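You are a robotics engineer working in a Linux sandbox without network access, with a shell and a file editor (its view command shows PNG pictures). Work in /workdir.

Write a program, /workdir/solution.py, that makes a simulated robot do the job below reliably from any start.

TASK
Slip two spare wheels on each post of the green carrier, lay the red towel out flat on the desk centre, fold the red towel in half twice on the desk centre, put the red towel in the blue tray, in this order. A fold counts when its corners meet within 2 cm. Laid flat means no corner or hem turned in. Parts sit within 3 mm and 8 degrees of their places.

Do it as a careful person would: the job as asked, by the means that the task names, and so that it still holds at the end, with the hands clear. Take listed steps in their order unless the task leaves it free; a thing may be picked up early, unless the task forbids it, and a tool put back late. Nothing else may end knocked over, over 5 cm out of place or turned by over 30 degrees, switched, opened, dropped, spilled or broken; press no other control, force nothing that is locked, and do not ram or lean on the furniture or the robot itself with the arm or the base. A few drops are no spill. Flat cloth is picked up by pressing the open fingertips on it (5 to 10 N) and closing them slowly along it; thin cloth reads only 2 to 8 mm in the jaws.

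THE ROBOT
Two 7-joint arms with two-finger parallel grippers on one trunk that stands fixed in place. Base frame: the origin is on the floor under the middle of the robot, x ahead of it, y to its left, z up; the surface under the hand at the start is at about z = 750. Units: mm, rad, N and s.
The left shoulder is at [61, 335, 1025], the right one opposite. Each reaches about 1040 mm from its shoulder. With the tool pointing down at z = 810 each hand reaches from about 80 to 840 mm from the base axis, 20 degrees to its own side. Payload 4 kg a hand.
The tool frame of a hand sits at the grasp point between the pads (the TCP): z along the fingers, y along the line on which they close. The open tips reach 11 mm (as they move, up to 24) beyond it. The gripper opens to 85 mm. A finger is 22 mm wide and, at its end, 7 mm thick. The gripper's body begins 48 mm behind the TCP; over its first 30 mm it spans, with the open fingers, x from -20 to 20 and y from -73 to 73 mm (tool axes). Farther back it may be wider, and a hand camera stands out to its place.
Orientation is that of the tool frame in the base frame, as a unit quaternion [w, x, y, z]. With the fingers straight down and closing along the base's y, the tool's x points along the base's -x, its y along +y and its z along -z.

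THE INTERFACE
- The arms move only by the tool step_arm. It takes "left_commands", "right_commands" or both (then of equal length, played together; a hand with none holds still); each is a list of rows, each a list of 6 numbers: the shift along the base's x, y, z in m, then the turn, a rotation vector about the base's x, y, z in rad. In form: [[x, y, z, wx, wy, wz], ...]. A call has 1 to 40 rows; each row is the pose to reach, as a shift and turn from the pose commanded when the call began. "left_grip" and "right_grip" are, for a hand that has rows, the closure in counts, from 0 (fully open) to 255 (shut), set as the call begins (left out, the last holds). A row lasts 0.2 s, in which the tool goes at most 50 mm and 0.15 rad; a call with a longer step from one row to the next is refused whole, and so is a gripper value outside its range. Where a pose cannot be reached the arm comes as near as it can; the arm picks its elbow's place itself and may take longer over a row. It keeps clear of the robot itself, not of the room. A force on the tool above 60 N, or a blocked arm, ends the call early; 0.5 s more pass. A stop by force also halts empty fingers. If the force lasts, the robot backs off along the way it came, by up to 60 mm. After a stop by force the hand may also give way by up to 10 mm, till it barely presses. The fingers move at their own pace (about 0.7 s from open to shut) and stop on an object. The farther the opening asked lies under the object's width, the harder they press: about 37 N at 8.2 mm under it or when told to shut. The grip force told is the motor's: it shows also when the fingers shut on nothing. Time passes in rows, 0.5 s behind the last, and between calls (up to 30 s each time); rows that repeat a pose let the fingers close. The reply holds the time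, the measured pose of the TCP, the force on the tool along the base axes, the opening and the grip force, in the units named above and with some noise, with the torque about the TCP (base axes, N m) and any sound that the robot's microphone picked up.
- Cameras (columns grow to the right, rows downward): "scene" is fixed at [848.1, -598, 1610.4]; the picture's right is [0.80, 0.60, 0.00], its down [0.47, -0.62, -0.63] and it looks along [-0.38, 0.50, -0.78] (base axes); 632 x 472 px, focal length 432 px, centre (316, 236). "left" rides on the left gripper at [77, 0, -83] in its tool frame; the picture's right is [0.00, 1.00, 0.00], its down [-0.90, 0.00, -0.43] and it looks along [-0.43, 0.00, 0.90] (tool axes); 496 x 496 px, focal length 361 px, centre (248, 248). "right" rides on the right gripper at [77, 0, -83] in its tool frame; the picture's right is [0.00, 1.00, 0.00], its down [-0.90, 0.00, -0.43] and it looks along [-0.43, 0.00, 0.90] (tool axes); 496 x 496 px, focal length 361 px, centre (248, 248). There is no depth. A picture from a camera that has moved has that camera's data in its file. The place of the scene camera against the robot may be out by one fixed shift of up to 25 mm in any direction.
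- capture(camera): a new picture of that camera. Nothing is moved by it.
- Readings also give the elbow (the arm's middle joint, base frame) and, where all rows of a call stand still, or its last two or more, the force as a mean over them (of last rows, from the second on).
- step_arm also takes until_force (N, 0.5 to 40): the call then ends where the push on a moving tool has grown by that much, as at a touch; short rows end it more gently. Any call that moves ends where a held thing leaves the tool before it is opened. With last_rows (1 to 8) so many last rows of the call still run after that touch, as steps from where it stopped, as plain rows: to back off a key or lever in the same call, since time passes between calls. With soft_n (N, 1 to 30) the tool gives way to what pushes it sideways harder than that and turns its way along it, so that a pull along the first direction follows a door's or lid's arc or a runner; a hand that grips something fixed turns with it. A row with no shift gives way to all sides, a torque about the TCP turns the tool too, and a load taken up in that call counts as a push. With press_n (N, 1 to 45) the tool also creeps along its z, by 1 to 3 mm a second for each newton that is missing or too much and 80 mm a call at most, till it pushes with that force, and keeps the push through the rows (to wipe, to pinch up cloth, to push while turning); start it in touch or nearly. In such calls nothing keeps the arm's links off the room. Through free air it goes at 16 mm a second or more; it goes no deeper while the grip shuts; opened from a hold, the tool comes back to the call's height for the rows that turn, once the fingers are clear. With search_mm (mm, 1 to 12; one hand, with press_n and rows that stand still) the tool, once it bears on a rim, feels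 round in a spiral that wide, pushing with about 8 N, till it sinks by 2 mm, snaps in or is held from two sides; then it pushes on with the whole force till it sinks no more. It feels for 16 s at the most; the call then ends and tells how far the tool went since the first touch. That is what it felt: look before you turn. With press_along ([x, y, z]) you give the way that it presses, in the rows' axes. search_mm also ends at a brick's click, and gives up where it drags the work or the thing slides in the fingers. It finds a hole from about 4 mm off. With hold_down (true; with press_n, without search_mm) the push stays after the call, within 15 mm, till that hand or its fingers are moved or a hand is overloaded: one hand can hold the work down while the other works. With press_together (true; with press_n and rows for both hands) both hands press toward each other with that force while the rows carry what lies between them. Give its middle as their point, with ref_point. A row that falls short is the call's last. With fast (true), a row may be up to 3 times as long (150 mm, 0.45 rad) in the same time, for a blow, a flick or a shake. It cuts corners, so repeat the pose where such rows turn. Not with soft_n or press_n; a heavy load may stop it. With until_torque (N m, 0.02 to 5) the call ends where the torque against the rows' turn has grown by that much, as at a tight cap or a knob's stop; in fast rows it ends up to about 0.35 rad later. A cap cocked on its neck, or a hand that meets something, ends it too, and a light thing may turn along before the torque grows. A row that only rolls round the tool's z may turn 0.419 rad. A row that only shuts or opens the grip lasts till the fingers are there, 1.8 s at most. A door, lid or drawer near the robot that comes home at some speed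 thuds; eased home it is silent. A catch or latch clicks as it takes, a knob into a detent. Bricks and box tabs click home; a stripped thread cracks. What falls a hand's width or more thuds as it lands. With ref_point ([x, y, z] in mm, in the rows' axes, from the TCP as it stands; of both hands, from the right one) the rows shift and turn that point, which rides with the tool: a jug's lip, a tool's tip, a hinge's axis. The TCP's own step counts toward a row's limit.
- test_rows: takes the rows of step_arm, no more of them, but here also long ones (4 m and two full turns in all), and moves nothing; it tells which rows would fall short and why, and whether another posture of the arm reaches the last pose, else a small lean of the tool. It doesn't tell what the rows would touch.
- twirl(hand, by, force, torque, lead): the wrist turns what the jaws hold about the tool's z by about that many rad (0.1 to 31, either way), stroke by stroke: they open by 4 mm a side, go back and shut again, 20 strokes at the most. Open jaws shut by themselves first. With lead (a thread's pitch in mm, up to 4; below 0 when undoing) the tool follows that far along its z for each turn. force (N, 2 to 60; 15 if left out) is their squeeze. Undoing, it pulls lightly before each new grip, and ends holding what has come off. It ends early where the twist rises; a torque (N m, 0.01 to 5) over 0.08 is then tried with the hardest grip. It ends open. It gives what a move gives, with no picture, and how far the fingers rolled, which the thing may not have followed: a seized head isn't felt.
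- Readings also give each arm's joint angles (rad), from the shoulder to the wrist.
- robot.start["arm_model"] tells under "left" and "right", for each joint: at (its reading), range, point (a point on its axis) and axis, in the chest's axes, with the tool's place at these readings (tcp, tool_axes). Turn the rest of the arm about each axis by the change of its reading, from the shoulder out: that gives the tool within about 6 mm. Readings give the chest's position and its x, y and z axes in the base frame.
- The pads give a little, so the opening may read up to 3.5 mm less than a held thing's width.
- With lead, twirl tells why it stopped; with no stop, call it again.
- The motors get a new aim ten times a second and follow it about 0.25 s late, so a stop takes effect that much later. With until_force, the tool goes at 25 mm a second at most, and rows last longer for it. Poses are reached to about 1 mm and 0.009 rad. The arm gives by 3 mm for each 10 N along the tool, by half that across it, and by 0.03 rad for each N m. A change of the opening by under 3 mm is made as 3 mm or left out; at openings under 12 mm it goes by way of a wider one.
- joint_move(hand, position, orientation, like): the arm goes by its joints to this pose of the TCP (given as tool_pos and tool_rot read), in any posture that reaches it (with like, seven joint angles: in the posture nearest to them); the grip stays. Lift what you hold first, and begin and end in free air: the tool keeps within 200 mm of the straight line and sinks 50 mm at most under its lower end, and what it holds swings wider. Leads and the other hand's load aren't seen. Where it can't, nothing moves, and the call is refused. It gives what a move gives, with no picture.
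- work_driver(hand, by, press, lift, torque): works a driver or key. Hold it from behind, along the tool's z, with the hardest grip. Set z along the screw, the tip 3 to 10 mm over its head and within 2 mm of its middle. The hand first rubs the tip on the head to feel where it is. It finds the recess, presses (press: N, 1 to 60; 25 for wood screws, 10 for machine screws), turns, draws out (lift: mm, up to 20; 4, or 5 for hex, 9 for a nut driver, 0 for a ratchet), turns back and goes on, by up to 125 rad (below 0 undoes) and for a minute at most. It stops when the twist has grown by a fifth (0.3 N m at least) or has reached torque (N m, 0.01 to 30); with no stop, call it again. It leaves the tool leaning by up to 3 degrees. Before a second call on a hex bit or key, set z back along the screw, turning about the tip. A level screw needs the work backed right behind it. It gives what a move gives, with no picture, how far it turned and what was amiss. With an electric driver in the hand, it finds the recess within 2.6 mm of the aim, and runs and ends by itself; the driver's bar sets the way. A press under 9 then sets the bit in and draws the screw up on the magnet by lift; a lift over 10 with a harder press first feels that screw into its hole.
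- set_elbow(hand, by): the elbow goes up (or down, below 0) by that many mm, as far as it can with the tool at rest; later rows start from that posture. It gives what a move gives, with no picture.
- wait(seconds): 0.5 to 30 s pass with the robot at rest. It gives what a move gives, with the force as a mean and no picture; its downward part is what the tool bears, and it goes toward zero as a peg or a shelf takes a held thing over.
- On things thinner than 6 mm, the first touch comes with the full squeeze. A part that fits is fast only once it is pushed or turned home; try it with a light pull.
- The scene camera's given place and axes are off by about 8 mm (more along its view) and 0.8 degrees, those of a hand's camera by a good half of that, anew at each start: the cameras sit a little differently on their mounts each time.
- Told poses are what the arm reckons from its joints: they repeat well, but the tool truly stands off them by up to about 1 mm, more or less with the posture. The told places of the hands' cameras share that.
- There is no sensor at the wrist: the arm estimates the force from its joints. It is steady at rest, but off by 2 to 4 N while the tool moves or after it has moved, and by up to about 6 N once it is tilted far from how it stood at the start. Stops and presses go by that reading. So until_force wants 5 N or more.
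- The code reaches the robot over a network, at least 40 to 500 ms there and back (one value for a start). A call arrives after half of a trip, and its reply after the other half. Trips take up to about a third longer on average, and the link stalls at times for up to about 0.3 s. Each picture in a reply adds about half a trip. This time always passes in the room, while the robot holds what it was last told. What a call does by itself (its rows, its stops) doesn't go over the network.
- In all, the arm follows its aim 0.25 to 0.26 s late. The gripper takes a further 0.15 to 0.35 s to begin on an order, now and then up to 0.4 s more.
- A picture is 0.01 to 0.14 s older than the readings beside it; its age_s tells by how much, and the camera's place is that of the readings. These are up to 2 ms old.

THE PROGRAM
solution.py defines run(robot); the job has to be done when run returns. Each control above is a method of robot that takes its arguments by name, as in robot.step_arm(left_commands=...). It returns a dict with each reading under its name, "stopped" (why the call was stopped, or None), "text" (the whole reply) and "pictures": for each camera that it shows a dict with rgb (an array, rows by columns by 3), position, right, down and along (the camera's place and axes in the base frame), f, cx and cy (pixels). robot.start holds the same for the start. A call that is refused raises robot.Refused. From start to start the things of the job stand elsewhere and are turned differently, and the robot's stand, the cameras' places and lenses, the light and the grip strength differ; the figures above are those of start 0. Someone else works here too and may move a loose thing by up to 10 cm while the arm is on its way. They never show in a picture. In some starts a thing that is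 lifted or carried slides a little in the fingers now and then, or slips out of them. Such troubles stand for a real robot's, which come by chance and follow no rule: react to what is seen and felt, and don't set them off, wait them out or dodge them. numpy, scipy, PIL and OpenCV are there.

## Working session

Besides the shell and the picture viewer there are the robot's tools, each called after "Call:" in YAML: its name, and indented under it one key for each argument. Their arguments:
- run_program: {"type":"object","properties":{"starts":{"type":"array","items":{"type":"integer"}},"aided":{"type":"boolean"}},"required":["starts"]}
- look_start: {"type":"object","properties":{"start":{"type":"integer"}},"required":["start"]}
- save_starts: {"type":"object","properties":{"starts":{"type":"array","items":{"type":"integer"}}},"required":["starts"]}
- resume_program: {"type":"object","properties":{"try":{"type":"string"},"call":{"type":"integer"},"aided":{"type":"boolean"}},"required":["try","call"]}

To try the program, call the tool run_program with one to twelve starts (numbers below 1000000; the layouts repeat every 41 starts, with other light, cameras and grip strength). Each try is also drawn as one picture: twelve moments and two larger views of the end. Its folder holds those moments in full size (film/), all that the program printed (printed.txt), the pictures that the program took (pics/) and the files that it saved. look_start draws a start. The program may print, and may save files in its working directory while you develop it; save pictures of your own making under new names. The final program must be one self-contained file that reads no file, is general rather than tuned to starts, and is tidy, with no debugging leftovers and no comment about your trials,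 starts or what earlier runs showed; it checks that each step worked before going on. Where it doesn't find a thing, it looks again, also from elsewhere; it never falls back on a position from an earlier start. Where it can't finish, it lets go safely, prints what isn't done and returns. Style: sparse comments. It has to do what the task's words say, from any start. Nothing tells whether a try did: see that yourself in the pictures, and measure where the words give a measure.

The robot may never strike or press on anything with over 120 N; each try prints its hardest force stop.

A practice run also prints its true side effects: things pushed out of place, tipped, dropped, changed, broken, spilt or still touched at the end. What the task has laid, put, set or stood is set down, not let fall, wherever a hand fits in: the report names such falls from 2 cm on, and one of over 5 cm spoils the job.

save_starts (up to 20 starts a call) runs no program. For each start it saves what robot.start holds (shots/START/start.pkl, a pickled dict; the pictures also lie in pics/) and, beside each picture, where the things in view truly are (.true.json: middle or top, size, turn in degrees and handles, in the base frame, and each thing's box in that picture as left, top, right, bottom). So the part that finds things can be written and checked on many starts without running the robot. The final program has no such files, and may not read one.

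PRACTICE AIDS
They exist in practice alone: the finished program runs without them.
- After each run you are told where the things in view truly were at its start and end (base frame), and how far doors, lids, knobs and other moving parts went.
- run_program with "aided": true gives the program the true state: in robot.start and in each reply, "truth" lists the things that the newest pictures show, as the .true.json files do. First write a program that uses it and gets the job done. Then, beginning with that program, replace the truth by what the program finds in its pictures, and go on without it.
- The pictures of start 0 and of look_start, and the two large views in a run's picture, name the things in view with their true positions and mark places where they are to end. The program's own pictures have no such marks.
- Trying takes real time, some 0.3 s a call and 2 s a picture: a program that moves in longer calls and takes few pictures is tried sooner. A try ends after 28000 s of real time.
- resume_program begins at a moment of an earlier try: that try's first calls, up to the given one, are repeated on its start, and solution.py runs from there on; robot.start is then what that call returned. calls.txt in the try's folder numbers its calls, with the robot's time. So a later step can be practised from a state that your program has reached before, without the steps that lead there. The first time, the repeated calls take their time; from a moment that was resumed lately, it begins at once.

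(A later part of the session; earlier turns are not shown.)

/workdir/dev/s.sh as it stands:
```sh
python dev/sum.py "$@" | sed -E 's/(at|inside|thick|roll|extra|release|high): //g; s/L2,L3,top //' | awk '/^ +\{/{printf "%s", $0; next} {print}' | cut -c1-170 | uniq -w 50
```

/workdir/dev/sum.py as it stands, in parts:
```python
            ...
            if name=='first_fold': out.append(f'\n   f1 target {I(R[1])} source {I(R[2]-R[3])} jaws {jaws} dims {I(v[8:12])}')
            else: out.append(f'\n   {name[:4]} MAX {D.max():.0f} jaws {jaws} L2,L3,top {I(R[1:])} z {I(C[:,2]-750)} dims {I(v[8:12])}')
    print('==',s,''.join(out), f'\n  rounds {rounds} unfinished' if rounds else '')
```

Call:
run_program:
  starts: [66,68,69,70,71,72,73,74,75,76,77,78]
  aided: true

```text
start 66: the program ran to its end; ended at 555 s after 259 calls; force stops 0; side effects: none; picture: runs/060_start66/film.png
truly, at the start (base frame, mm): green wheel carrier middle [697.0, -248.0, 789.0], turned -93.0 degrees; white-rimmed spare wheel middle [524.0, -196.0, 768.0], turned 164.0 degrees; white-rimmed spare wheel middle [542.0, -282.0, 768.0], turned -93.0 degrees; white-rimmed spare wheel middle [624.0, -202.0, 768.0], turned -93.0 degrees; white-rimmed spare wheel middle [605.0, -334.0, 766.0], turned -97.0 degrees; red towel middle [676.0, 103.0, 771.0], its own corners [[672.0, 114.0, 753.0], [604.0, 12.0, 760.0], [767.0, 94.0, 753.0], [577.0, 206.0, 757.0]], 27% lying open; desk centre top [665.0, 60.0, 750.0], turned -90.0 degrees; pit tray top [607.0, 399.0, 754.0], turned -95.0 degrees; blue tray middle [607.0, 399.0, 765.0], turned -95.0 degrees; small plywood board middle [622.0, -244.0, 753.0], turned -93.0 degrees; small screwdriver middle [836.0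, 414.0, 758.0], turned 7.0 degrees
truly, at the end (base frame, mm): green wheel carrier middle [697.0, -248.0, 789.0], turned -93.0 degrees; white-rimmed spare wheel middle [524.0, -196.0, 768.0], turned 164.0 degrees; white-rimmed spare wheel middle [542.0, -282.0, 768.0], turned -93.0 degrees; white-rimmed spare wheel middle [624.0, -202.0, 768.0], turned -93.0 degrees; white-rimmed spare wheel middle [605.0, -334.0, 766.0], turned -97.0 degrees; red towel middle [664.0, 100.0, 753.0], its own corners [[499.0, 267.0, 754.0], [445.0, -4.0, 759.0], [834.0, -60.0, 753.0], [880.0, 205.0, 753.0]], 100% lying open; desk centre top [665.0, 60.0, 750.0], turned -90.0 degrees; pit tray top [607.0, 399.0, 754.0], turned -95.0 degrees; blue tray middle [607.0, 399.0, 765.0], turned -95.0 degrees
truly, parts that move: shock absorber rod slides from 0 (shut) to 11 (open) mm: -0 at the start, -0 to -0 on the way, -0 at the end; parts scale tare button slides from 0 (shut) to 2 (open) mm: -0 at the start, -0 to -0 on the way, -0 at the end
Not done: time
END 554.8

start 68: the program ran to its end; ended at 564 s after 255 calls; force stops 0; side effects: none; picture: runs/060_start68/film.png
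truly, at the start (base frame, mm): green wheel carrier middle [736.0, -272.0, 789.0], turned -92.0 degrees; white-rimmed spare wheel middle [552.0, -177.0, 766.0], turned -112.0 degrees; white-rimmed spare wheel middle [566.0, -313.0, 768.0], turned -121.0 degrees; white-rimmed spare wheel middle [662.0, -190.0, 768.0], turned 142.0 degrees; white-rimmed spare wheel middle [659.0, -311.0, 768.0], turned -92.0 degrees; red towel middle [697.0, 73.0, 769.0], its own corners [[681.0, 117.0, 753.0], [606.0, 4.0, 753.0], [801.0, -6.0, 753.0], [685.0, 216.0, 753.0]], 29% lying open; desk centre top [715.0, 60.0, 750.0], turned -90.0 degrees; pit tray top [646.0, 381.0, 754.0], turned -92.0 degrees; blue tray middle [646.0, 381.0, 765.0], turned -92.0 degrees; small plywood board middle [661.0, -269.0, 753.0], turned -92.0 degrees
truly, at the end (base frame, mm): green wheel carrier middle [736.0, -272.0, 789.0], turned -92.0 degrees; white-rimmed spare wheel middle [552.0, -177.0, 766.0], turned -112.0 degrees; white-rimmed spare wheel middle [566.0, -313.0, 768.0], turned -121.0 degrees; white-rimmed spare wheel middle [662.0, -190.0, 768.0], turned 142.0 degrees; white-rimmed spare wheel middle [659.0, -311.0, 768.0], turned -92.0 degrees; red towel middle [634.0, 379.0, 766.0], its own corners [[730.0, 426.0, 757.0], [729.0, 438.0, 770.0], [732.0, 451.0, 758.0], [710.0, 450.0, 759.0]], 27% lying open; desk centre top [715.0, 60.0, 750.0], turned -90.0 degrees; pit tray top [646.0, 381.0, 754.0], turned -92.0 degrees; blue tray middle [646.0, 381.0, 765.0], turned -92.0 degrees; small screwdriver middle [886.0, 414.0, 758.0], turned 7.0 degrees; 3 mm silver hex key middle [862.0, 459.0, 751.0], turned -10.0 degrees; art brush middle [900.0, 558.0, 755.0], turned -1.0 degrees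; art brush middle [915.0, 530.0, 755.0], turned 2.0 degrees; steel parts dish middle [970.0, 470.0, 760.0], turned -90.0 degrees; thread lock tube middle [979.0, 338.0, 756.0], turned 39.0 degrees; parts scale middle [915.0, 700.0, 759.0], turned -90.0 degrees
truly, parts that move: shock absorber rod slides from 0 (shut) to 11 (open) mm: -0 at the start, -0 to -0 on the way, -0 at the end; right suspension arm turns from 0 (shut) to 22 (open) degrees: -0 at the start, -0 to -0 on the way, -0 at the end; parts scale tare button slides from 0 (shut) to 2 (open) mm: -0 at the start, -0 to -0 on the way, -0 at the end
END 563.4

start 69: the program ran to its end; ended at 571 s after 275 calls; force stops 0; side effects: none; picture: runs/060_start69/film.png
truly, at the start (base frame, mm): green wheel carrier middle [601.0, -385.0, 789.0], turned -89.0 degrees; white-rimmed spare wheel middle [411.0, -388.0, 767.0], turned 115.0 degrees; white-rimmed spare wheel middle [425.0, -477.0, 766.0], turned 128.0 degrees; white-rimmed spare wheel middle [525.0, -344.0, 768.0], turned -89.0 degrees; white-rimmed spare wheel middle [527.0, -428.0, 768.0], turned -89.0 degrees; red towel middle [568.0, -112.0, 772.0], its own corners [[572.0, -93.0, 753.0], [467.0, -153.0, 759.0], [641.0, -171.0, 767.0], [529.0, 20.0, 753.0]], 25% lying open; pit tray top [497.0, 285.0, 754.0], turned -93.0 degrees; small plywood board middle [526.0, -386.0, 753.0], turned -89.0 degrees; wheel nut middle [665.0, -515.0, 780.0], turned -70.0 degrees; blue tray middle [497.0, 285.0, 765.0], turned -93.0 degrees; hub carrier middle [668.0, -514.0, 766.0], turned -70.0 degrees; small screwdriver middle [735.0, 264.0, 758.0], turned 7.0 degrees; 2 mm black hex key middle [800.0, 25.0, 751.0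], turned -102.0 degrees
truly, at the end (base frame, mm): green wheel carrier middle [601.0, -385.0, 789.0], turned -89.0 degrees; white-rimmed spare wheel middle [411.0, -388.0, 767.0], turned 115.0 degrees; white-rimmed spare wheel middle [425.0, -477.0, 766.0], turned 128.0 degrees; white-rimmed spare wheel middle [525.0, -344.0, 768.0], turned -89.0 degrees; white-rimmed spare wheel middle [527.0, -428.0, 768.0], turned -89.0 degrees; red towel middle [465.0, 286.0, 768.0], its own corners [[565.0, 352.0, 757.0], [549.0, 343.0, 761.0], [553.0, 334.0, 757.0], [570.0, 330.0, 772.0]], 26% lying open; desk centre top [565.0, -90.0, 750.0], turned -90.0 degrees; pit tray top [497.0, 285.0, 754.0], turned -93.0 degrees; blue tray middle [497.0, 285.0, 765.0], turned -93.0 degrees; 3 mm silver hex key middle [712.0, 309.0, 751.0], turned -10.0 degrees; small screwdriver middle [735.0, 264.0, 758.0], turned 7.0 degrees; parts scale tare button middle [679.0, 495.0, 769.0], slid to -0.0 (shut 0.0, open 2.0); art brush middle [750.0, 408.0, 755.0], turned -1.0 degrees; art brush middle [765.0, 380.0, 755.0], turned 2.0 degrees; steel washer middle [817.0, 346.0, 755.0], turned -50.0 degrees; steel parts dish middle [820.0, 320.0, 760.0], turned -90.0 degrees
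truly, parts that move: shock absorber rod slides from 0 (shut) to 11 (open) mm: -0 at the start, -0 to -0 on the way, -0 at the end; tester switch slides from 0 (shut) to 10 (open) mm: 0 at the start, 0 to 0 on the way, 0 at the end; right suspension arm turns from 0 (shut) to 22 (open) degrees: -0 at the start, -0 to -0 on the way, -0 at the end; pinion shaft turns from 0 (shut) to 360 (open) degrees: -0 at the start, -0 to -0 on the way, -0 at the end; crown gear turns from 0 (shut) to 360 (open) degrees: -0 at the start, -0 to -0 on the way, -0 at the end; parts scale tare button slides from 0 (shut) to 2 (open) mm: -0 at the start, -0 to -0 on the way, -0 at the end
END 570.6

start 70: the program ran to its end; ended at 501 s after 257 calls; force stops 0; side effects: none; picture: runs/060_start70/film.png
truly, at the start (base frame, mm): green wheel carrier middle [725.0, -370.0, 786.0], turned -99.0 degrees; white-rimmed spare wheel middle [530.0, -364.0, 768.0], turned -89.0 degrees; white-rimmed spare wheel middle [500.0, -484.0, 767.0], turned -26.0 degrees; white-rimmed spare wheel middle [608.0, -362.0, 768.0], turned -89.0 degrees; white-rimmed spare wheel middle [612.0, -462.0, 768.0], turned -166.0 degrees; red towel middle [598.0, -48.0, 775.0], its own corners [[601.0, -25.0, 752.0], [511.0, -121.0, 753.0], [688.0, -95.0, 753.0], [540.0, 55.0, 764.0]], 23% lying open; desk centre top [665.0, -90.0, 750.0], turned -90.0 degrees; pit tray top [610.0, 263.0, 754.0], turned -89.0 degrees; small plywood board middle [609.0, -404.0, 753.0], turned -89.0 degrees; wheel nut middle [765.0, -560.0, 780.0], turned -120.0 degrees; wheel nut middle [765.0, -515.0, 780.0], turned -70.0 degrees; hub carrier middle [767.0, -562.0, 766.0], turned -120.0 degrees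; hub carrier middle [768.0, -514.0, 766.0], turned -70.0 degrees; model shock absorber middle [766.0, -615.0, 757.0], turned -90.0 degrees; model shock absorber middle [766.0, -650.0, 757.0], turned -90.0 degrees; shock absorber rod middle [792.0, -615.0, 757.0], slid to -0.0 (shut 0.0, open 11.0)
truly, at the end (base frame, mm): green wheel carrier middle [725.0, -370.0, 786.0], turned -99.0 degrees; white-rimmed spare wheel middle [530.0, -364.0, 768.0], turned -89.0 degrees; white-rimmed spare wheel middle [500.0, -484.0, 767.0], turned -26.0 degrees; white-rimmed spare wheel middle [608.0, -362.0, 768.0], turned -89.0 degrees; white-rimmed spare wheel middle [612.0, -462.0, 768.0], turned -166.0 degrees; red towel middle [597.0, 251.0, 768.0], its own corners [[694.0, 329.0, 757.0], [665.0, 322.0, 758.0], [696.0, 283.0, 757.0], [699.0, 309.0, 770.0]], 27% lying open; desk centre top [665.0, -90.0, 750.0], turned -90.0 degrees; pit tray top [595.0, 262.0, 754.0], turned -89.0 degrees; blue tray middle [595.0, 262.0, 765.0], turned -89.0 degrees; 3 mm silver hex key middle [812.0, 309.0, 751.0], turned -10.0 degrees; small screwdriver middle [835.0, 264.0, 758.0], turned 7.0 degrees; parts scale tare button middle [779.0, 495.0, 769.0], slid to -0.0 (shut 0.0, open 2.0); art brush middle [850.0, 408.0, 755.0], turned -1.0 degrees; art brush middle [865.0, 380.0, 755.0], turned 2.0 degrees; steel parts dish middle [920.0, 320.0, 760.0], turned -90.0 degrees; white cap middle [910.0, 211.0, 758.0], turned 39.0 degrees
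truly, parts that move: shock absorber rod slides from 0 (shut) to 11 (open) mm: -0 at the start, -0 to -0 on the way, -0 at the end; right suspension arm turns from 0 (shut) to 22 (open) degrees: -0 at the start, -0 to -0 on the way, -0 at the end; parts scale tare button slides from 0 (shut) to 2 (open) mm: -0 at the start, -0 to -0 on the way, -0 at the end
END 500.8

start 71: the program ran to its end; ended at 687 s after 352 calls; force stops 0; side effects: none; picture: runs/060_start71/film.png
truly, at the start (base frame, mm): green wheel carrier middle [640.0, -315.0, 789.0], turned -90.0 degrees; white-rimmed spare wheel middle [463.0, -256.0, 768.0], turned -162.0 degrees; white-rimmed spare wheel middle [464.0, -374.0, 768.0], turned 20.0 degrees; white-rimmed spare wheel middle [565.0, -273.0, 768.0], turned -90.0 degrees; white-rimmed spare wheel middle [538.0, -402.0, 767.0], turned 104.0 degrees; red towel middle [600.0, -12.0, 773.0], its own corners [[597.0, -2.0, 752.0], [526.0, -96.0, 759.0], [682.0, -17.0, 771.0], [510.0, 89.0, 755.0]], 26% lying open; desk centre top [615.0, 10.0, 750.0], turned -90.0 degrees; pit tray top [548.0, 281.0, 754.0], turned -85.0 degrees; small plywood board middle [565.0, -315.0, 753.0], turned -90.0 degrees; wheel nut middle [715.0, -415.0, 780.0], turned -70.0 degrees; wheel nut middle [715.0, -460.0, 780.0], turned -120.0 degrees; hub carrier middle [718.0, -414.0, 766.0], turned -70.0 degrees; hub carrier middle [717.0, -462.0, 766.0], turned -120.0 degrees; model shock absorber middle [717.0, -515.0, 757.0], turned -90.0 degrees; shock absorber rod middle [742.0, -515.0, 757.0], slid to -0.0 (shut 0.0, open 11.0); model shock absorber middle [716.0, -550.0, 757.0], turned -90.0 degrees
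truly, at the end (base frame, mm): green wheel carrier middle [640.0, -315.0, 789.0], turned -90.0 degrees; white-rimmed spare wheel middle [463.0, -256.0, 768.0], turned -162.0 degrees; white-rimmed spare wheel middle [464.0, -374.0, 768.0], turned 20.0 degrees; white-rimmed spare wheel middle [565.0, -273.0, 768.0], turned -90.0 degrees; white-rimmed spare wheel middle [538.0, -402.0, 767.0], turned 104.0 degrees; red towel middle [534.0, 279.0, 766.0], its own corners [[612.0, 359.0, 757.0], [616.0, 360.0, 765.0], [617.0, 353.0, 778.0], [635.0, 330.0, 761.0]], 28% lying open; desk centre top [615.0, 10.0, 750.0], turned -90.0 degrees; pit tray top [549.0, 281.0, 754.0], turned -85.0 degrees; blue tray middle [549.0, 281.0, 765.0], turned -85.0 degrees; small screwdriver middle [786.0, 364.0, 758.0], turned 7.0 degrees; 3 mm silver hex key middle [762.0, 409.0, 751.0], turned -10.0 degrees; art brush middle [815.0, 480.0, 755.0], turned 2.0 degrees; art brush middle [800.0, 508.0, 755.0], turned -1.0 degrees; 2 mm black hex key middle [850.0, 125.0, 751.0], turned -102.0 degrees; small plywood board middle [565.0, -315.0, 753.0], turned -90.0 degrees; hub carrier middle [717.0, -462.0, 766.0], turned -120.0 degrees
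truly, parts that move: shock absorber rod slides from 0 (shut) to 11 (open) mm: -0 at the start, -0 to -0 on the way, -0 at the end; right suspension arm turns from 0 (shut) to 22 (open) degrees: -0 at the start, -0 to -0 on the way, -0 at the end; tester knob turns from 0 (shut) to 135 (open) degrees: 45 at the start, 45 to 45 on the way, 45 at the end; pinion shaft turns from 0 (shut) to 360 (open) degrees: -0 at the start, -0 to -0 on the way, -0 at the end; crown gear turns from 0 (shut) to 360 (open) degrees: -0 at the start, -0 to -0 on the way, -0 at the end; left suspension arm turns from 0 (shut) to 22 (open) degrees: -0 at the start, -0 to -0 on the way, -0 at the end; parts scale tare button slides from 0 (shut) to 2 (open) mm: -0 at the start, -0 to -0 on the way, -0 at the end
END 686.9

start 72: the program ran to its end; ended at 480 s after 257 calls; force stops 0; side effects: none; picture: runs/060_start72/film.png
truly, at the start (base frame, mm): green wheel carrier middle [590.0, -365.0, 789.0], turned -90.0 degrees; white-rimmed spare wheel middle [437.0, -323.0, 768.0], turned -90.0 degrees; white-rimmed spare wheel middle [418.0, -427.0, 768.0], turned -66.0 degrees; white-rimmed spare wheel middle [515.0, -323.0, 768.0], turned -90.0 degrees; white-rimmed spare wheel middle [515.0, -407.0, 768.0], turned -90.0 degrees; red towel middle [526.0, -52.0, 770.0], its own corners [[518.0, -32.0, 753.0], [444.0, -127.0, 756.0], [652.0, -109.0, 753.0], [488.0, 92.0, 753.0]], 29% lying open; desk centre top [565.0, -40.0, 750.0], turned -90.0 degrees; pit tray top [510.0, 287.0, 754.0], turned -91.0 degrees; small plywood board middle [515.0, -365.0, 753.0], turned -90.0 degrees; wheel nut middle [665.0, -465.0, 780.0], turned -70.0 degrees; wheel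 nut middle [665.0, -510.0, 780.0], turned -120.0 degrees; hub carrier middle [668.0, -464.0, 766.0], turned -70.0 degrees; hub carrier middle [667.0, -512.0, 766.0], turned -120.0 degrees; drive shaft middle [728.0, -390.0, 753.0], turned -94.0 degrees; model shock absorber middle [666.0, -565.0, 757.0], turned -90.0 degrees; drive shaft middle [750.0, -390.0, 753.0], turned -84.0 degrees
truly, at the end (base frame, mm): green wheel carrier middle [590.0, -365.0, 789.0], turned -90.0 degrees; white-rimmed spare wheel middle [437.0, -323.0, 768.0], turned -90.0 degrees; white-rimmed spare wheel middle [418.0, -427.0, 768.0], turned -66.0 degrees; white-rimmed spare wheel middle [515.0, -323.0, 768.0], turned -90.0 degrees; white-rimmed spare wheel middle [515.0, -407.0, 768.0], turned -90.0 degrees; red towel middle [493.0, 278.0, 768.0], its own corners [[594.0, 335.0, 758.0], [582.0, 328.0, 759.0], [605.0, 301.0, 759.0], [593.0, 325.0, 780.0]], 27% lying open; desk centre top [565.0, -40.0, 750.0], turned -90.0 degrees; pit tray top [504.0, 287.0, 754.0], turned -91.0 degrees; blue tray middle [504.0, 287.0, 765.0], turned -91.0 degrees; small screwdriver middle [735.0, 314.0, 758.0], turned 7.0 degrees; 3 mm silver hex key middle [712.0, 359.0, 751.0], turned -10.0 degrees; art brush middle [750.0, 458.0, 755.0], turned -1.0 degrees; art brush middle [765.0, 430.0, 755.0], turned 2.0 degrees; steel parts dish middle [820.0, 370.0, 760.0], turned -90.0 degrees; small plywood board middle [515.0, -365.0, 753.0], turned -90.0 degrees; 2 mm black hex key middle [802.0, 75.0, 751.0], turned -98.0 degrees
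truly, parts that move: shock absorber rod slides from 0 (shut) to 11 (open) mm: -0 at the start, -0 to -0 on the way, -0 at the end; right suspension arm turns from 0 (shut) to 22 (open) degrees: -0 at the start, -0 to -0 on the way, -0 at the end; parts scale tare button slides from 0 (shut) to 2 (open) mm: -0 at the start, -0 to -0 on the way, -0 at the end
END 479.9

start 73: the program ran to its end; ended at 580 s after 251 calls; force stops 0; side effects: none; picture: runs/060_start73/film.png
truly, at the start (base frame, mm): green wheel carrier middle [645.0, -282.0, 787.0], turned -90.0 degrees; white-rimmed spare wheel middle [471.0, -286.0, 768.0], turned -129.0 degrees; white-rimmed spare wheel middle [494.0, -441.0, 768.0], turned -91.0 degrees; white-rimmed spare wheel middle [565.0, -323.0, 768.0], turned -90.0 degrees; white-rimmed spare wheel middle [566.0, -450.0, 767.0], turned -119.0 degrees; red towel middle [578.0, -66.0, 768.0], its own corners [[569.0, -36.0, 753.0], [463.0, -94.0, 757.0], [684.0, -167.0, 753.0], [603.0, 77.0, 753.0]], 33% lying open; desk centre top [615.0, -40.0, 750.0], turned -90.0 degrees; pit tray top [558.0, 259.0, 754.0], turned -86.0 degrees; small plywood board middle [565.0, -365.0, 753.0], turned -90.0 degrees; blue tray middle [558.0, 259.0, 765.0], turned -86.0 degrees; wheel nut middle [715.0, -465.0, 780.0], turned -70.0 degrees; hub carrier middle [718.0, -464.0, 766.0], turned -70.0 degrees
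truly, at the end (base frame, mm): green wheel carrier middle [645.0, -282.0, 787.0], turned -90.0 degrees; white-rimmed spare wheel middle [494.0, -441.0, 768.0], turned -91.0 degrees; white-rimmed spare wheel middle [565.0, -323.0, 768.0], turned -90.0 degrees; white-rimmed spare wheel middle [566.0, -450.0, 767.0], turned -119.0 degrees; red towel middle [604.0, -33.0, 756.0], its own corners [[701.0, -163.0, 770.0], [696.0, 109.0, 764.0], [697.0, 102.0, 753.0], [695.0, -167.0, 755.0]], 51% lying open; desk centre top [615.0, -40.0, 750.0], turned -90.0 degrees; pit tray top [558.0, 259.0, 754.0], turned -86.0 degrees; gearbox cover middle [888.0, -182.0, 761.0], turned 176.0 degrees; small plywood board middle [565.0, -365.0, 753.0], turned -90.0 degrees; black screw middle [900.0, -65.0, 752.0], turned 176.0 degrees; black screw middle [900.0, -40.0, 752.0], turned 176.0 degrees; black screw middle [900.0, -17.0, 752.0], turned 176.0 degrees; drive shaft middle [778.0, -390.0, 753.0], turned -94.0 degrees; black screw middle [903.0, -3.0, 752.0], turned 130.0 degrees; drive shaft middle [800.0, -390.0, 753.0], turned -84.0 degrees; 2 mm black hex key middle [850.0, 75.0, 751.0], turned -102.0 degrees
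truly, parts that move: shock absorber rod slides from 0 (shut) to 11 (open) mm: -0 at the start, -0 to -0 on the way, -0 at the end; right suspension arm turns from 0 (shut) to 22 (open) degrees: -0 at the start, -0 to -0 on the way, -0 at the end; parts scale tare button slides from 0 (shut) to 2 (open) mm: -0 at the start, -0 to -0 on the way, -0 at the end
END 579.3

start 74: the program ran to its end; ended at 497 s after 227 calls; force stops 0; side effects: none; picture: runs/060_start74/film.png
truly, at the start (base frame, mm): green wheel carrier middle [731.0, -354.0, 788.0], turned 72.0 degrees; white-rimmed spare wheel middle [510.0, -278.0, 767.0], turned 4.0 degrees; white-rimmed spare wheel middle [509.0, -438.0, 768.0], turned 171.0 degrees; white-rimmed spare wheel middle [606.0, -293.0, 768.0], turned 83.0 degrees; white-rimmed spare wheel middle [615.0, -407.0, 768.0], turned -90.0 degrees; red towel middle [656.0, -80.0, 769.0], its own corners [[634.0, -50.0, 753.0], [571.0, -163.0, 758.0], [776.0, -135.0, 753.0], [597.0, 46.0, 766.0]], 28% lying open; desk centre top [665.0, -40.0, 750.0], turned -90.0 degrees; pit tray top [608.0, 318.0, 754.0], turned -89.0 degrees; small plywood board middle [615.0, -365.0, 753.0], turned -90.0 degrees; wheel nut middle [765.0, -465.0, 780.0], turned -70.0 degrees; wheel nut middle [765.0, -510.0, 780.0], turned -120.0 degrees; hub carrier middle [768.0, -464.0, 766.0], turned -70.0 degrees; hub carrier middle [767.0, -512.0, 766.0], turned -120.0 degrees; blue tray middle [608.0, 318.0, 765.0], turned -89.0 degrees
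truly, at the end (base frame, mm): green wheel carrier middle [731.0, -354.0, 788.0], turned 72.0 degrees; white-rimmed spare wheel middle [510.0, -278.0, 767.0], turned 4.0 degrees; white-rimmed spare wheel middle [509.0, -438.0, 768.0], turned 171.0 degrees; white-rimmed spare wheel middle [606.0, -293.0, 768.0], turned 83.0 degrees; white-rimmed spare wheel middle [615.0, -407.0, 768.0], turned -90.0 degrees; red towel middle [622.0, 34.0, 762.0], its own corners [[726.0, 91.0, 762.0], [720.0, 94.0, 758.0], [717.0, 87.0, 753.0], [717.0, 73.0, 781.0]], 27% lying open; desk centre top [665.0, -40.0, 750.0], turned -90.0 degrees; pit tray top [608.0, 318.0, 754.0], turned -89.0 degrees; blue tray middle [608.0, 318.0, 765.0], turned -89.0 degrees
truly, parts that move: shock absorber rod slides from 0 (shut) to 11 (open) mm: -0 at the start, -0 to -0 on the way, -0 at the end; right suspension arm turns from 0 (shut) to 22 (open) degrees: -0 at the start, -0 to -0 on the way, -0 at the end; parts scale tare button slides from 0 (shut) to 2 (open) mm: -0 at the start, -0 to -0 on the way, -0 at the end
END 496.3

start 75: the program ran to its end; ended at 624 s after 300 calls; force stops 0; side effects: none; picture: runs/060_start75/film.png
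truly, at the start (base frame, mm): green wheel carrier middle [747.0, -184.0, 789.0], turned -87.0 degrees; white-rimmed spare wheel middle [593.0, -149.0, 768.0], turned -87.0 degrees; white-rimmed spare wheel middle [607.0, -280.0, 766.0], turned 166.0 degrees; white-rimmed spare wheel middle [671.0, -146.0, 768.0], turned -87.0 degrees; white-rimmed spare wheel middle [674.0, -230.0, 768.0], turned -87.0 degrees; red towel middle [719.0, 49.0, 770.0], its own corners [[717.0, 60.0, 753.0], [604.0, 34.0, 759.0], [823.0, -43.0, 753.0], [715.0, 180.0, 761.0]], 29% lying open; desk centre top [715.0, 110.0, 750.0], turned -90.0 degrees; pit tray top [653.0, 479.0, 754.0], turned -96.0 degrees; small plywood board middle [672.0, -188.0, 753.0], turned -87.0 degrees; wheel nut middle [815.0, -315.0, 780.0], turned -70.0 degrees; blue tray middle [653.0, 479.0, 765.0], turned -96.0 degrees; wheel nut middle [815.0, -360.0, 780.0], turned -120.0 degrees; hub carrier middle [818.0, -314.0, 766.0], turned -70.0 degrees
truly, at the end (base frame, mm): green wheel carrier middle [747.0, -184.0, 789.0], turned -87.0 degrees; white-rimmed spare wheel middle [593.0, -149.0, 768.0], turned -87.0 degrees; white-rimmed spare wheel middle [607.0, -280.0, 766.0], turned 166.0 degrees; white-rimmed spare wheel middle [671.0, -146.0, 768.0], turned -87.0 degrees; white-rimmed spare wheel middle [674.0, -230.0, 768.0], turned -87.0 degrees; red towel middle [614.0, 481.0, 767.0], its own corners [[709.0, 523.0, 757.0], [719.0, 529.0, 775.0], [719.0, 539.0, 762.0], [702.0, 541.0, 761.0]], 26% lying open; desk centre top [715.0, 110.0, 750.0], turned -90.0 degrees; pit tray top [645.0, 480.0, 754.0], turned -96.0 degrees; blue tray middle [645.0, 480.0, 765.0], turned -96.0 degrees; 3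 mm silver hex key middle [862.0, 509.0, 751.0], turned -10.0 degrees; small screwdriver middle [886.0, 464.0, 758.0], turned 7.0 degrees; art brush middle [900.0, 608.0, 755.0], turned -1.0 degrees; art brush middle [915.0, 580.0, 755.0], turned 2.0 degrees; steel parts dish middle [970.0, 520.0, 760.0], turned -90.0 degrees; parts scale middle [915.0, 750.0, 759.0], turned -90.0 degrees; instruction sheet middle [635.0, 850.0, 750.0], its own corners [[523.0, 912.0, 750.0], [538.0, 765.0, 750.0], [747.0, 787.0, 750.0], [732.0, 934.0, 750.0]], 100% lying open
truly, parts that move: tester switch slides from 0 (shut) to 10 (open) mm: 0 at the start, 0 to 0 on the way, 0 at the end; shock absorber rod slides from 0 (shut) to 11 (open) mm: -0 at the start, -0 to -0 on the way, -0 at the end; right suspension arm turns from 0 (shut) to 22 (open) degrees: -0 at the start, -0 to -0 on the way, -0 at the end; crown gear turns from 0 (shut) to 360 (open) degrees: -0 at the start, -0 to -0 on the way, -0 at the end; parts scale tare button slides from 0 (shut) to 2 (open) mm: -0 at the start, -0 to -0 on the way, -0 at the end
END 623.6

start 76: the program ran to its end; ended at 576 s after 253 calls; force stops 0; side effects: none; picture: runs/060_start76/film.png
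truly, at the start (base frame, mm): green wheel carrier middle [687.0, -275.0, 786.0], turned -13.0 degrees; white-rimmed spare wheel middle [519.0, -196.0, 768.0], turned -152.0 degrees; white-rimmed spare wheel middle [461.0, -356.0, 766.0], turned -173.0 degrees; white-rimmed spare wheel middle [603.0, -176.0, 766.0], turned -113.0 degrees; white-rimmed spare wheel middle [565.0, -307.0, 768.0], turned -90.0 degrees; red towel middle [646.0, 31.0, 769.0], its own corners [[643.0, 65.0, 753.0], [529.0, 22.0, 757.0], [731.0, -47.0, 753.0], [700.0, 168.0, 753.0]], 29% lying open; desk centre top [615.0, 60.0, 750.0], turned -90.0 degrees; pit tray top [559.0, 418.0, 754.0], turned -90.0 degrees; small plywood board middle [565.0, -265.0, 753.0], turned -90.0 degrees; blue tray middle [559.0, 418.0, 765.0], turned -90.0 degrees
truly, at the end (base frame, mm): green wheel carrier middle [687.0, -275.0, 786.0], turned -13.0 degrees; white-rimmed spare wheel middle [519.0, -196.0, 768.0], turned -152.0 degrees; white-rimmed spare wheel middle [603.0, -176.0, 766.0], turned -113.0 degrees; red towel middle [608.0, 2.0, 756.0], its own corners [[713.0, 124.0, 753.0], [686.0, -142.0, 761.0], [694.0, -134.0, 765.0], [709.0, 140.0, 764.0]], 51% lying open; desk centre top [615.0, 60.0, 750.0], turned -90.0 degrees; pit tray top [559.0, 418.0, 754.0], turned -90.0 degrees; small plywood board middle [565.0, -265.0, 753.0], turned -90.0 degrees; gearbox cover middle [888.0, -82.0, 761.0], turned 176.0 degrees; drive shaft middle [778.0, -290.0, 753.0], turned -94.0 degrees; drive shaft middle [800.0, -290.0, 753.0], turned -84.0 degrees; hub carrier middle [718.0, -364.0, 766.0], turned -70.0 degrees; black screw middle [900.0, 35.0, 752.0], turned 176.0 degrees; model rear wing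 middle [890.0, -300.0, 781.0], turned -6.0 degrees; black screw middle [900.0, 60.0, 752.0], turned 176.0 degrees; black screw middle [900.0, 83.0, 752.0], turned 176.0 degrees; black screw middle [903.0, 97.0, 752.0], turned 130.0 degrees
truly, parts that move: shock absorber rod slides from 0 (shut) to 11 (open) mm: -0 at the start, -0 to -0 on the way, -0 at the end; right suspension arm turns from 0 (shut) to 22 (open) degrees: -0 at the start, -0 to -0 on the way, -0 at the end; tester knob turns from 0 (shut) to 135 (open) degrees: 45 at the start, 45 to 45 on the way, 45 at the end; crown gear turns from 0 (shut) to 360 (open) degrees: -0 at the start, -0 to -0 on the way, -0 at the end; parts scale tare button slides from 0 (shut) to 2 (open) mm: -0 at the start, -0 to -0 on the way, -0 at the end
END 576.1

start 77: the program ran to its end; ended at 541 s after 261 calls; force stops 0; side effects: none; picture: runs/060_start77/film.png
truly, at the start (base frame, mm): green wheel carrier middle [687.0, -145.0, 786.0], turned 167.0 degrees; white-rimmed spare wheel middle [487.0, -173.0, 768.0], turned -90.0 degrees; white-rimmed spare wheel middle [461.0, -272.0, 768.0], turned 177.0 degrees; white-rimmed spare wheel middle [565.0, -173.0, 768.0], turned -90.0 degrees; white-rimmed spare wheel middle [625.0, -302.0, 767.0], turned 43.0 degrees; red towel middle [594.0, 111.0, 769.0], its own corners [[591.0, 139.0, 753.0], [485.0, 103.0, 754.0], [664.0, -7.0, 753.0], [651.0, 248.0, 753.0]], 31% lying open; desk centre top [615.0, 110.0, 750.0], turned -90.0 degrees; pit tray top [548.0, 399.0, 754.0], turned -87.0 degrees; small plywood board middle [565.0, -215.0, 753.0], turned -90.0 degrees; wheel nut middle [715.0, -315.0, 780.0], turned -70.0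 degrees; wheel nut middle [715.0, -360.0, 780.0], turned -120.0 degrees; hub carrier middle [718.0, -314.0, 766.0], turned -70.0 degrees; hub carrier middle [717.0, -362.0, 766.0], turned -120.0 degrees; drive shaft middle [778.0, -240.0, 753.0], turned -94.0 degrees; blue tray middle [548.0, 399.0, 765.0], turned -87.0 degrees; drive shaft middle [800.0, -240.0, 753.0], turned -84.0 degrees
truly, at the end (base frame, mm): green wheel carrier middle [687.0, -145.0, 786.0], turned 167.0 degrees; white-rimmed spare wheel middle [487.0, -173.0, 768.0], turned -90.0 degrees; white-rimmed spare wheel middle [461.0, -272.0, 768.0], turned 177.0 degrees; white-rimmed spare wheel middle [565.0, -173.0, 768.0], turned -90.0 degrees; white-rimmed spare wheel middle [625.0, -302.0, 767.0], turned 43.0 degrees; red towel middle [505.0, 392.0, 769.0], its own corners [[603.0, 453.0, 777.0], [597.0, 441.0, 760.0], [586.0, 464.0, 758.0], [596.0, 467.0, 763.0]], 26% lying open; desk centre top [615.0, 110.0, 750.0], turned -90.0 degrees; pit tray top [532.0, 398.0, 754.0], turned -87.0 degrees; blue tray middle [532.0, 398.0, 765.0], turned -87.0 degrees; small screwdriver middle [786.0, 464.0, 758.0], turned 7.0 degrees; 3 mm silver hex key middle [762.0, 509.0, 751.0], turned -10.0 degrees; art brush middle [800.0, 608.0, 755.0], turned -1.0 degrees; art brush middle [815.0, 580.0, 755.0], turned 2.0 degrees; steel parts dish middle [870.0, 520.0, 760.0], turned -90.0 degrees; thread lock tube middle [879.0, 388.0, 756.0], turned 39.0 degrees; parts scale middle [815.0, 750.0, 759.0], turned -90.0 degrees
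truly, parts that move: shock absorber rod slides from 0 (shut) to 11 (open) mm: -0 at the start, -0 to -0 on the way, -0 at the end; right suspension arm turns from 0 (shut) to 22 (open) degrees: -0 at the start, -0 to -0 on the way, -0 at the end; parts scale tare button slides from 0 (shut) to 2 (open) mm: -0 at the start, -0 to -0 on the way, -0 at the end; pinion shaft turns from 0 (shut) to 360 (open) degrees: -0 at the start, -0 to -0 on the way, -0 at the end; crown gear turns from 0 (shut) to 360 (open) degrees: -0 at the start, -0 to -0 on the way, -0 at the end
END 541.0

start 78: the program ran to its end; ended at 595 s after 276 calls; force stops 0; side effects: none; picture: runs/060_start78/film.png
truly, at the start (base frame, mm): green wheel carrier middle [736.0, -316.0, 787.0], turned 21.0 degrees; white-rimmed spare wheel middle [531.0, -244.0, 768.0], turned 46.0 degrees; white-rimmed spare wheel middle [518.0, -347.0, 768.0], turned -160.0 degrees; white-rimmed spare wheel middle [615.0, -273.0, 768.0], turned -90.0 degrees; white-rimmed spare wheel middle [607.0, -389.0, 768.0], turned 129.0 degrees; red towel middle [610.0, 5.0, 768.0], its own corners [[602.0, 49.0, 753.0], [499.0, -20.0, 756.0], [712.0, -101.0, 753.0], [637.0, 146.0, 753.0]], 33% lying open; desk centre top [665.0, 10.0, 750.0], turned -90.0 degrees; pit tray top [599.0, 354.0, 754.0], turned -92.0 degrees; small plywood board middle [615.0, -315.0, 753.0], turned -90.0 degrees; blue tray middle [599.0, 354.0, 765.0], turned -92.0 degrees
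truly, at the end (base frame, mm): green wheel carrier middle [736.0, -316.0, 787.0], turned 21.0 degrees; white-rimmed spare wheel middle [531.0, -244.0, 768.0], turned 46.0 degrees; white-rimmed spare wheel middle [518.0, -347.0, 768.0], turned -160.0 degrees; white-rimmed spare wheel middle [615.0, -273.0, 768.0], turned -90.0 degrees; white-rimmed spare wheel middle [607.0, -389.0, 768.0], turned 129.0 degrees; red towel middle [560.0, 350.0, 767.0], its own corners [[663.0, 410.0, 759.0], [653.0, 408.0, 758.0], [667.0, 382.0, 757.0], [658.0, 390.0, 778.0]], 27% lying open; desk centre top [665.0, 10.0, 750.0], turned -90.0 degrees; pit tray top [575.0, 357.0, 754.0], turned -90.0 degrees; blue tray middle [575.0, 357.0, 765.0], turned -90.0 degrees; small screwdriver middle [836.0, 364.0, 758.0], turned 7.0 degrees; 3 mm silver hex key middle [812.0, 409.0, 751.0], turned -10.0 degrees; art brush middle [850.0, 508.0, 755.0], turned -1.0 degrees; art brush middle [865.0, 480.0, 755.0], turned 2.0 degrees; steel parts dish middle [920.0, 420.0, 760.0], turned -90.0 degrees; thread lock tube middle [929.0, 288.0, 756.0], turned 39.0 degrees; parts scale middle [865.0, 650.0, 759.0], turned -90.0 degrees
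truly, parts that move: tester switch slides from 0 (shut) to 10 (open) mm: 0 at the start, 0 to 0 on the way, 0 at the end; tester knob turns from 0 (shut) to 135 (open) degrees: 45 at the start, 45 to 45 on the way, 45 at the end; right suspension arm turns from 0 (shut) to 22 (open) degrees: -0 at the start, -0 to -0 on the way, -0 at the end; parts scale tare button slides from 0 (shut) to 2 (open) mm: -0 at the start, -0 to -0 on the way, -0 at the end; pinion shaft turns from 0 (shut) to 360 (open) degrees: -0 at the start, -0 to -0 on the way, -0 at the end; crown gear turns from 0 (shut) to 360 (open) degrees: -0 at the start, -0 to -0 on the way, -0 at the end
END 594.1
```

```bash
cd /workdir; bash dev/s.sh 060
```

```text
== 66  rounds 2222
   f1 target [-6,9] source [5,17] jaws 4 4 dims [195,197,283,288]
   seco MAX 14 jaws 6 10 [[-3,10],[5,6],[-8,1]] z [3,9,12,30] dims [192,191,137,142]
  {15, 25, 5, 52}   stow MAX 32 jaws 13 [[-14,29],[-5,27],[-18,15]] z [7,10,13,32] dims [196,187,137,154] 
  rounds l2222 unfinished
== 68  rounds 22
   f1 target [-3,8] source [5,12] jaws 4 4 dims [186,183,279,279]
  SHORT 181.7 ['left  the arm would meet the other arm; short by 7.0 mm and 0.01 rad)']
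  SHORT 183.2 ['right  the arm would meet the other arm; short by 15.0 mm and 0.0 rad)']
 : not reached {right: ([-10.94,   8.21,  91.72]), left: ([-9.7 , 32.95, 76.64])}
   second_fold False jaws 4 4 rounds 22
   f1 target [-3,9] source [5,13] jaws 4 4 dims [185,183,280,283]
  SHORT 322.8 ['left  the arm would meet the other arm; short by 5.0 mm and 0.0 rad)']
  SHORT 323.7 ['left  the arm would meet the other arm; short by 13.0 mm and 0.0 rad)']
 : not reached {left: ([-19.9 ,  33.45,  86.52]), right: ([ 0.05,  0.74, 64.02])}
   second_fold False jaws 4 4 rounds 22
   f1 target [-4,10] source [8,11] jaws 4 4 dims [186,184,280,281]
   seco MAX 19 jaws 7 10 [[-3,11],[4,12],[-6,-4]] z [3,9,14,23] dims [195,195,133,147]
  {0, 25, 5, 64}   stow MAX 31 jaws 15 [[-19,24],[3,25],[-1,12]] z [7,9,8,20] dims [197,203,136,154] 
== 69  rounds 22222r22222
   f1 target [-1,4] source [-4,11] jaws 4 4 dims [198,196,280,280]
   seco MAX 17 jaws 6 8 [[-1,4],[9,14],[5,-2]] z [3,8,11,27] dims [198,190,135,149]
  {15, 31, 20, 52}   stow MAX 24 jaws 15 [[-5,8],[11,19],[17,-2]] z [7,11,7,22] dims [173,183,133,149]
   stow MAX 24 jaws 15 [[-5,8],[10,19],[17,-2]] z [7,11,7,22] dims [174,182,136,150] 
== 70  rounds 22
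   f1 target [-1,6] source [5,13] jaws 4 4 dims [182,184,279,280]
   seco MAX 15 jaws 7 9 [[-2,7],[8,7],[4,-7]] z [3,11,15,31] dims [196,197,136,144]
  {15, 25, 20, 52}   stow MAX 23 jaws 12 [[-13,15],[-4,17],[-1,-4]] z [7,13,17,33] dims [196,198,132,153] rounds 222
   f1 target [2,7] source [2,14] jaws 4 4 dims [198,197,279,278]
   seco MAX 17 jaws 6 12 [[3,7],[15,7],[12,-8]] z [3,9,12,26] dims [206,190,125,141]
  {0, 25, 20, 64}   stow MAX 49 jaws 10 [[-29,39],[0,46],[4,26]] z [7,8,7,20] dims [188,187,125,159]
   stow MAX 49 jaws 10 [[-29,39],[0,46],[4,26]] z [7,8,7,20] dims [191,187,126,160] 
== 71  rounds 222r222
   f1 target [-4,5] source [8,11] jaws 4 4 dims [196,202,279,280]
   seco MAX 18 jaws 7 8 [[-5,7],[3,6],[-1,-11]] z [3,5,13,29] dims [186,199,134,143]
  {0, 31, 20, 52}   stow MAX 22 jaws 15 [[-4,14],[13,12],[13,0]] z [7,9,9,22] dims [195,180,129,142] rounds 2222
   f1 target [-1,7] source [4,15] jaws 5 4 dims [197,200,281,282]
   seco MAX 15 jaws 7 9 [[0,7],[6,8],[5,-7]] z [3,8,14,27] dims [185,187,138,145]
  {0, 31, 5, 64}   stow MAX 37 jaws 17 [[-19,32],[-15,32],[-15,25]] z [11,7,15,28] dims [181,186,135,148] 
== 72  rounds 22
   f1 target [-3,9] source [6,12] jaws 4 4 dims [186,185,279,282]
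   seco MAX 13 jaws 6 8 [[-3,10],[1,12],[-6,1]] z [3,9,14,28] dims [198,196,136,145]
  {15, 25, 20, 64}   stow MAX 31 jaws 12 [[-19,24],[-10,25],[-6,6]] z [7,9,13,32] dims [202,197,134,157] rounds 222
   f1 target [-2,7] source [-7,15] jaws 4 4 dims [197,194,281,283]
   seco MAX 17 jaws 7 8 [[-1,7],[10,13],[7,0]] z [3,8,7,27] dims [200,196,136,148]
  {15, 25, 20, 64}   stow MAX 36 jaws 12 [[-27,22],[-17,31],[-16,21]] z [9,9,8,30] dims [179,194,135,150] 
== 73  rounds 222
   f1 target [-4,11] source [10,16] jaws 4 4 dims [186,185,281,282]
   seco MAX 14 jaws 6 9 [[-4,12],[-1,14],[-10,6]] z [3,10,15,28] dims [199,200,134,141]
  {0, 25, 20, 52}   stow MAX 23 jaws 14 [[-12,20],[-5,22],[-8,1]] z [7,10,17,33] dims [201,195,126,157] rounds 222
   f1 target [1,7] source [3,16] jaws 5 4 dims [199,198,282,284]
   second_fold False jaws 4 8 
== 74  rounds 22
   f1 target [0,11] source [10,13] jaws 4 4 dims [186,184,279,280]
   seco MAX 14 jaws 6 8 [[0,11],[3,14],[-5,3]] z [3,9,15,29] dims [199,197,135,145]
  {15, 25, 5, 64}   stow MAX 34 jaws 13 [[-17,29],[-8,28],[-2,1]] z [7,9,15,30] dims [202,201,135,165]
   stow MAX 33 jaws 13 [[-18,28],[-9,28],[-2,1]] z [7,9,15,30] dims [200,201,134,165] rounds l22
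   f1 target [3,7] source [6,14] jaws 4 4 dims [198,200,282,279]
   seco MAX 21 jaws 6 8 [[3,7],[9,5],[1,-14]] z [3,8,12,31] dims [202,179,135,142] 
== 75  rounds 22
   f1 target [3,8] source [5,12] jaws 4 4 dims [198,195,281,280]
  SHORT 178.8 ['left  the arm would meet the other arm; short by 34.0 mm and 0.05 rad)']
  SHORT 180.2 ['left  the arm would meet the other arm; short by 17.0 mm and 0.01 rad)']
 : not reached {left: ([-33.38,  46.5 ,  61.42]), right: ([-4.52,  6.47, 47.42])}
   second_fold False jaws 4 4 rounds 22
   f1 target [1,7] source [0,12] jaws 5 5 dims [198,195,281,283]
   seco MAX 26 jaws 7 9 [[3,7],[13,23],[12,7]] z [3,8,6,28] dims [206,205,135,149] rounds 222
   f1 target [1,8] source [6,14] jaws 4 4 dims [186,182,280,282]
   seco MAX 12 jaws 6 8 [[2,8],[11,4],[3,-3]] z [3,9,15,26] dims [198,200,137,137]
  {0, 31, 20, 64}   stow MAX 21 jaws 15 [[-9,17],[8,17],[9,7]] z [7,11,12,25] dims [200,196,139,149] 
== 76  rounds 2222
   f1 target [4,10] source [4,11] jaws 4 4 dims [197,200,278,283]
   seco MAX 18 jaws 6 8 [[3,10],[9,10],[7,-8]] z [3,8,13,29] dims [199,196,128,145]
  {0, 25, 5, 52}   stow MAX 31 jaws 12 [[-12,27],[9,21],[13,8]] z [7,8,7,16] dims [205,184,130,153] rounds l22
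   f1 target [-3,15] source [9,15] jaws 4 4 dims [186,183,280,287]
   second_fold False jaws 6 8 
== 77  rounds 22
   f1 target [-1,14] source [10,16] jaws 4 4 dims [187,184,280,288]
   seco MAX 19 jaws 6 8 [[-2,13],[8,18],[-5,7]] z [3,8,13,29] dims [197,198,134,146]
  {0, 31, 20, 64}   stow MAX 30 jaws 13 [[-19,23],[-8,27],[-12,11]] z [7,10,14,32] dims [207,205,133,160]
   stow MAX 30 jaws 13 [[-19,23],[-8,27],[-12,11]] z [7,10,14,32] dims [206,203,131,160] rounds l22
   f1 target [0,9] source [4,13] jaws 4 4 dims [187,186,280,283]
   seco MAX 18 jaws 6 8 [[-1,9],[4,11],[3,-7]] z [3,8,14,24] dims [198,194,135,147]
  {0, 25, 20, 64}   stow MAX 26 jaws 13 [[-10,23],[0,26],[6,12]] z [10,8,13,27] dims [208,198,140,160]
   stow MAX 26 jaws 13 [[-10,23],[0,26],[6,12]] z [10,8,13,27] dims [207,197,141,162] 
== 78  rounds 22
   f1 target [-4,10] source [9,15] jaws 4 4 dims [184,183,279,282]
   seco MAX 14 jaws 7 8 [[-3,11],[1,12],[-9,2]] z [3,8,14,28] dims [197,196,135,143]
  {15, 31, 20, 64}   stow MAX 38 jaws 14 [[-23,30],[-17,33],[-17,11]] z [7,7,11,31] dims [199,192,130,157] rounds l222
   f1 target [1,11] source [1,11] jaws 4 4 dims [197,199,279,280]
   seco MAX 19 jaws 7 9 [[3,10],[10,16],[8,0]] z [3,7,11,26] dims [203,196,129,148]
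  {15, 25, 20, 64}   stow MAX 29 jaws 11 [[-17,23],[-7,27],[-10,6]] z [7,8,9,28] dims [178,186,129,150] 
```

```bash
cd /workdir; for r in 046 047 048 049 050; do ls -d runs/${r}_* | wc -l; grep -h "^P = " $(ls -d runs/${r}_* | head -1)/solution.py; python dev/sum.py $r 2>&1 | grep -E "seco MAX|stow MAX|^ +\{" | sed -E 's/L2,L3,top //; s/ dims.*//; s/rounds.*//; s/SHORT.*//' | uniq | awk '/\{/{v=$0; next} /seco/{p=$0; next} /stow/{print substr(p,9,40), "->", substr($0,9), v}' | cut -c1-190; done
```

```text
1
2
P = {}
1
P = dict(a=32, b=58, aim=33, skew=3, shift=11, fore=13, over=47, back=50)
12
P = dict(a=32, b=58, aim=33, skew=3, shift=11, fore=13, over=47, back=50)
12
P = dict(a=32, b=58, aim=33, skew=3, shift=11, fore=13, over=45, back=50, slack=3, cross=False, roll=0, w=76)
MAX 15 jaws 7 8 [[0,-4],[8,-5],[4,-15]]  -> MAX 49 jaws 15 [[37,2],[49,-1],[48,-8]] z [8,7,7,22]   {cross: False, shift: 5, slack: 22, roll: 0, w: 76, b: 58} : fold let go 
MAX 17 jaws 7 9 [[1,13],[4,14],[1,-3]] z -> MAX 16 jaws 19 [[2,2],[6,4],[2,-12]] z [8,14,23,24]   {cross: False, shift: 11, slack: 3, roll: 0, w: 84, b: 62} 
MAX 23 jaws 6 8 [[2,-4],[13,-19],[7,-21] -> MAX 36 jaws 20 [[4,-12],[18,-32],[13,-29]] z [7,14,17,23]   {cross: False, shift: 7, slack: 32, roll: 25, w: 84, b: 62} 
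MAX 13 jaws 7 9 [[2,-1],[12,-6],[6,-11]] -> MAX 23 jaws 17 [[-8,-9],[9,-15],[9,-22]] z [7,15,18,30]   {cross: False, shift: 5, slack: 22, roll: 25, w: 84, b: 62} 
MAX 23 jaws 6 8 [[6,-7],[19,-13],[14,-16 -> MAX 89 jaws 19 [[13,76],[26,83],[19,87]] z [6,7,13,21]   {cross: False, shift: 7, slack: 32, roll: 0, w: 76, b: 66} 
MAX 23 jaws 6 8 [[6,-7],[19,-13],[14,-16 -> MAX 89 jaws 19 [[14,76],[28,83],[20,87]] z [6,7,13,21]   {cross: False, shift: 7, slack: 32, roll: 0, w: 76, b: 66} 
MAX 14 jaws 7 9 [[-3,11],[9,5],[4,-1]] z -> MAX 19 jaws 18 [[-3,10],[13,1],[6,-1]] z [7,11,10,28]   {cross: False, shift: 11, slack: 3, roll: 0, w: 84, b: 70} 
MAX 23 jaws 7 8 [[5,-2],[9,4],[10,-19]]  -> MAX 32 jaws 18 [[20,2],[27,4],[28,-16]] z [7,8,16,23]   {cross: False, shift: 5, slack: 22, roll: 0, w: 84, b: 70} 
MAX 15 jaws 6 8 [[0,-3],[9,-6],[7,-13]]  -> MAX 49 jaws 18 [[36,25],[44,22],[49,8]] z [6,7,12,25]   {cross: False, shift: 5, slack: 22, roll: 25, w: 76, b: 58}
MAX 15 jaws 11 8 [[-6,10],[1,11],[-3,-4] -> MAX 14 jaws 16 [[-4,-6],[2,-3],[-2,-14]] z [7,14,21,29]   {cross: False, shift: 11, slack: 3, roll: 25, w: 76, b: 58} 
MAX 15 jaws 7 8 [[4,-2],[12,2],[10,-11]] -> MAX 20 jaws 17 [[-1,3],[10,3],[11,-13]] z [7,13,18,29]   {cross: False, shift: 5, slack: 22, roll: 25, w: 76, b: 66} 
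MAX 37 jaws 7 [[-14,-10],[-25,-6],[10,-2 -> MAX 80 jaws 14 [[3,70],[-3,74],[35,73]] z [6,7,11,7]   {cross: True, shift: 6, slack: 3, roll: 0, w: 76, b: 58} 
MAX 37 jaws 7 [[-14,-10],[-25,-6],[10,-2 -> MAX 80 jaws 14 [[3,70],[-3,74],[34,72]] z [6,7,11,7]   {cross: True, shift: 6, slack: 3, roll: 0, w: 76, b: 58} 
MAX 18 jaws 7 10 [[0,-2],[8,-4],[4,-18]] -> MAX 24 jaws 20 [[-1,3],[12,-2],[11,-17]] z [7,16,19,34]   {cross: False, shift: 5, slack: 22, roll: 25, w: 84, b: 62} 
MAX 18 jaws 7 9 [[-3,11],[3,6],[-3,-7]]  -> MAX 24 jaws 20 [[-5,8],[4,2],[0,-16]] z [7,15,21,34]   {cross: False, shift: 11, slack: 3, roll: 25, w: 84, b: 62}
MAX 23 jaws 8 [[-9,1],[-6,5],[6,-14]] z  -> MAX 36 jaws 20 [[-9,31],[-8,36],[16,16]] z [7,7,12,25]   {cross: True, shift: 6, slack: 3, roll: 25, w: 84, b: 62} 
MAX 23 jaws 8 [[-9,1],[-6,5],[6,-14]] z  -> MAX 36 jaws 20 [[-9,31],[-7,36],[16,16]] z [7,7,12,25]   {cross: True, shift: 6, slack: 3, roll: 25, w: 84, b: 62} grep: runs/046_start26/solution.py: No such file or directory
```

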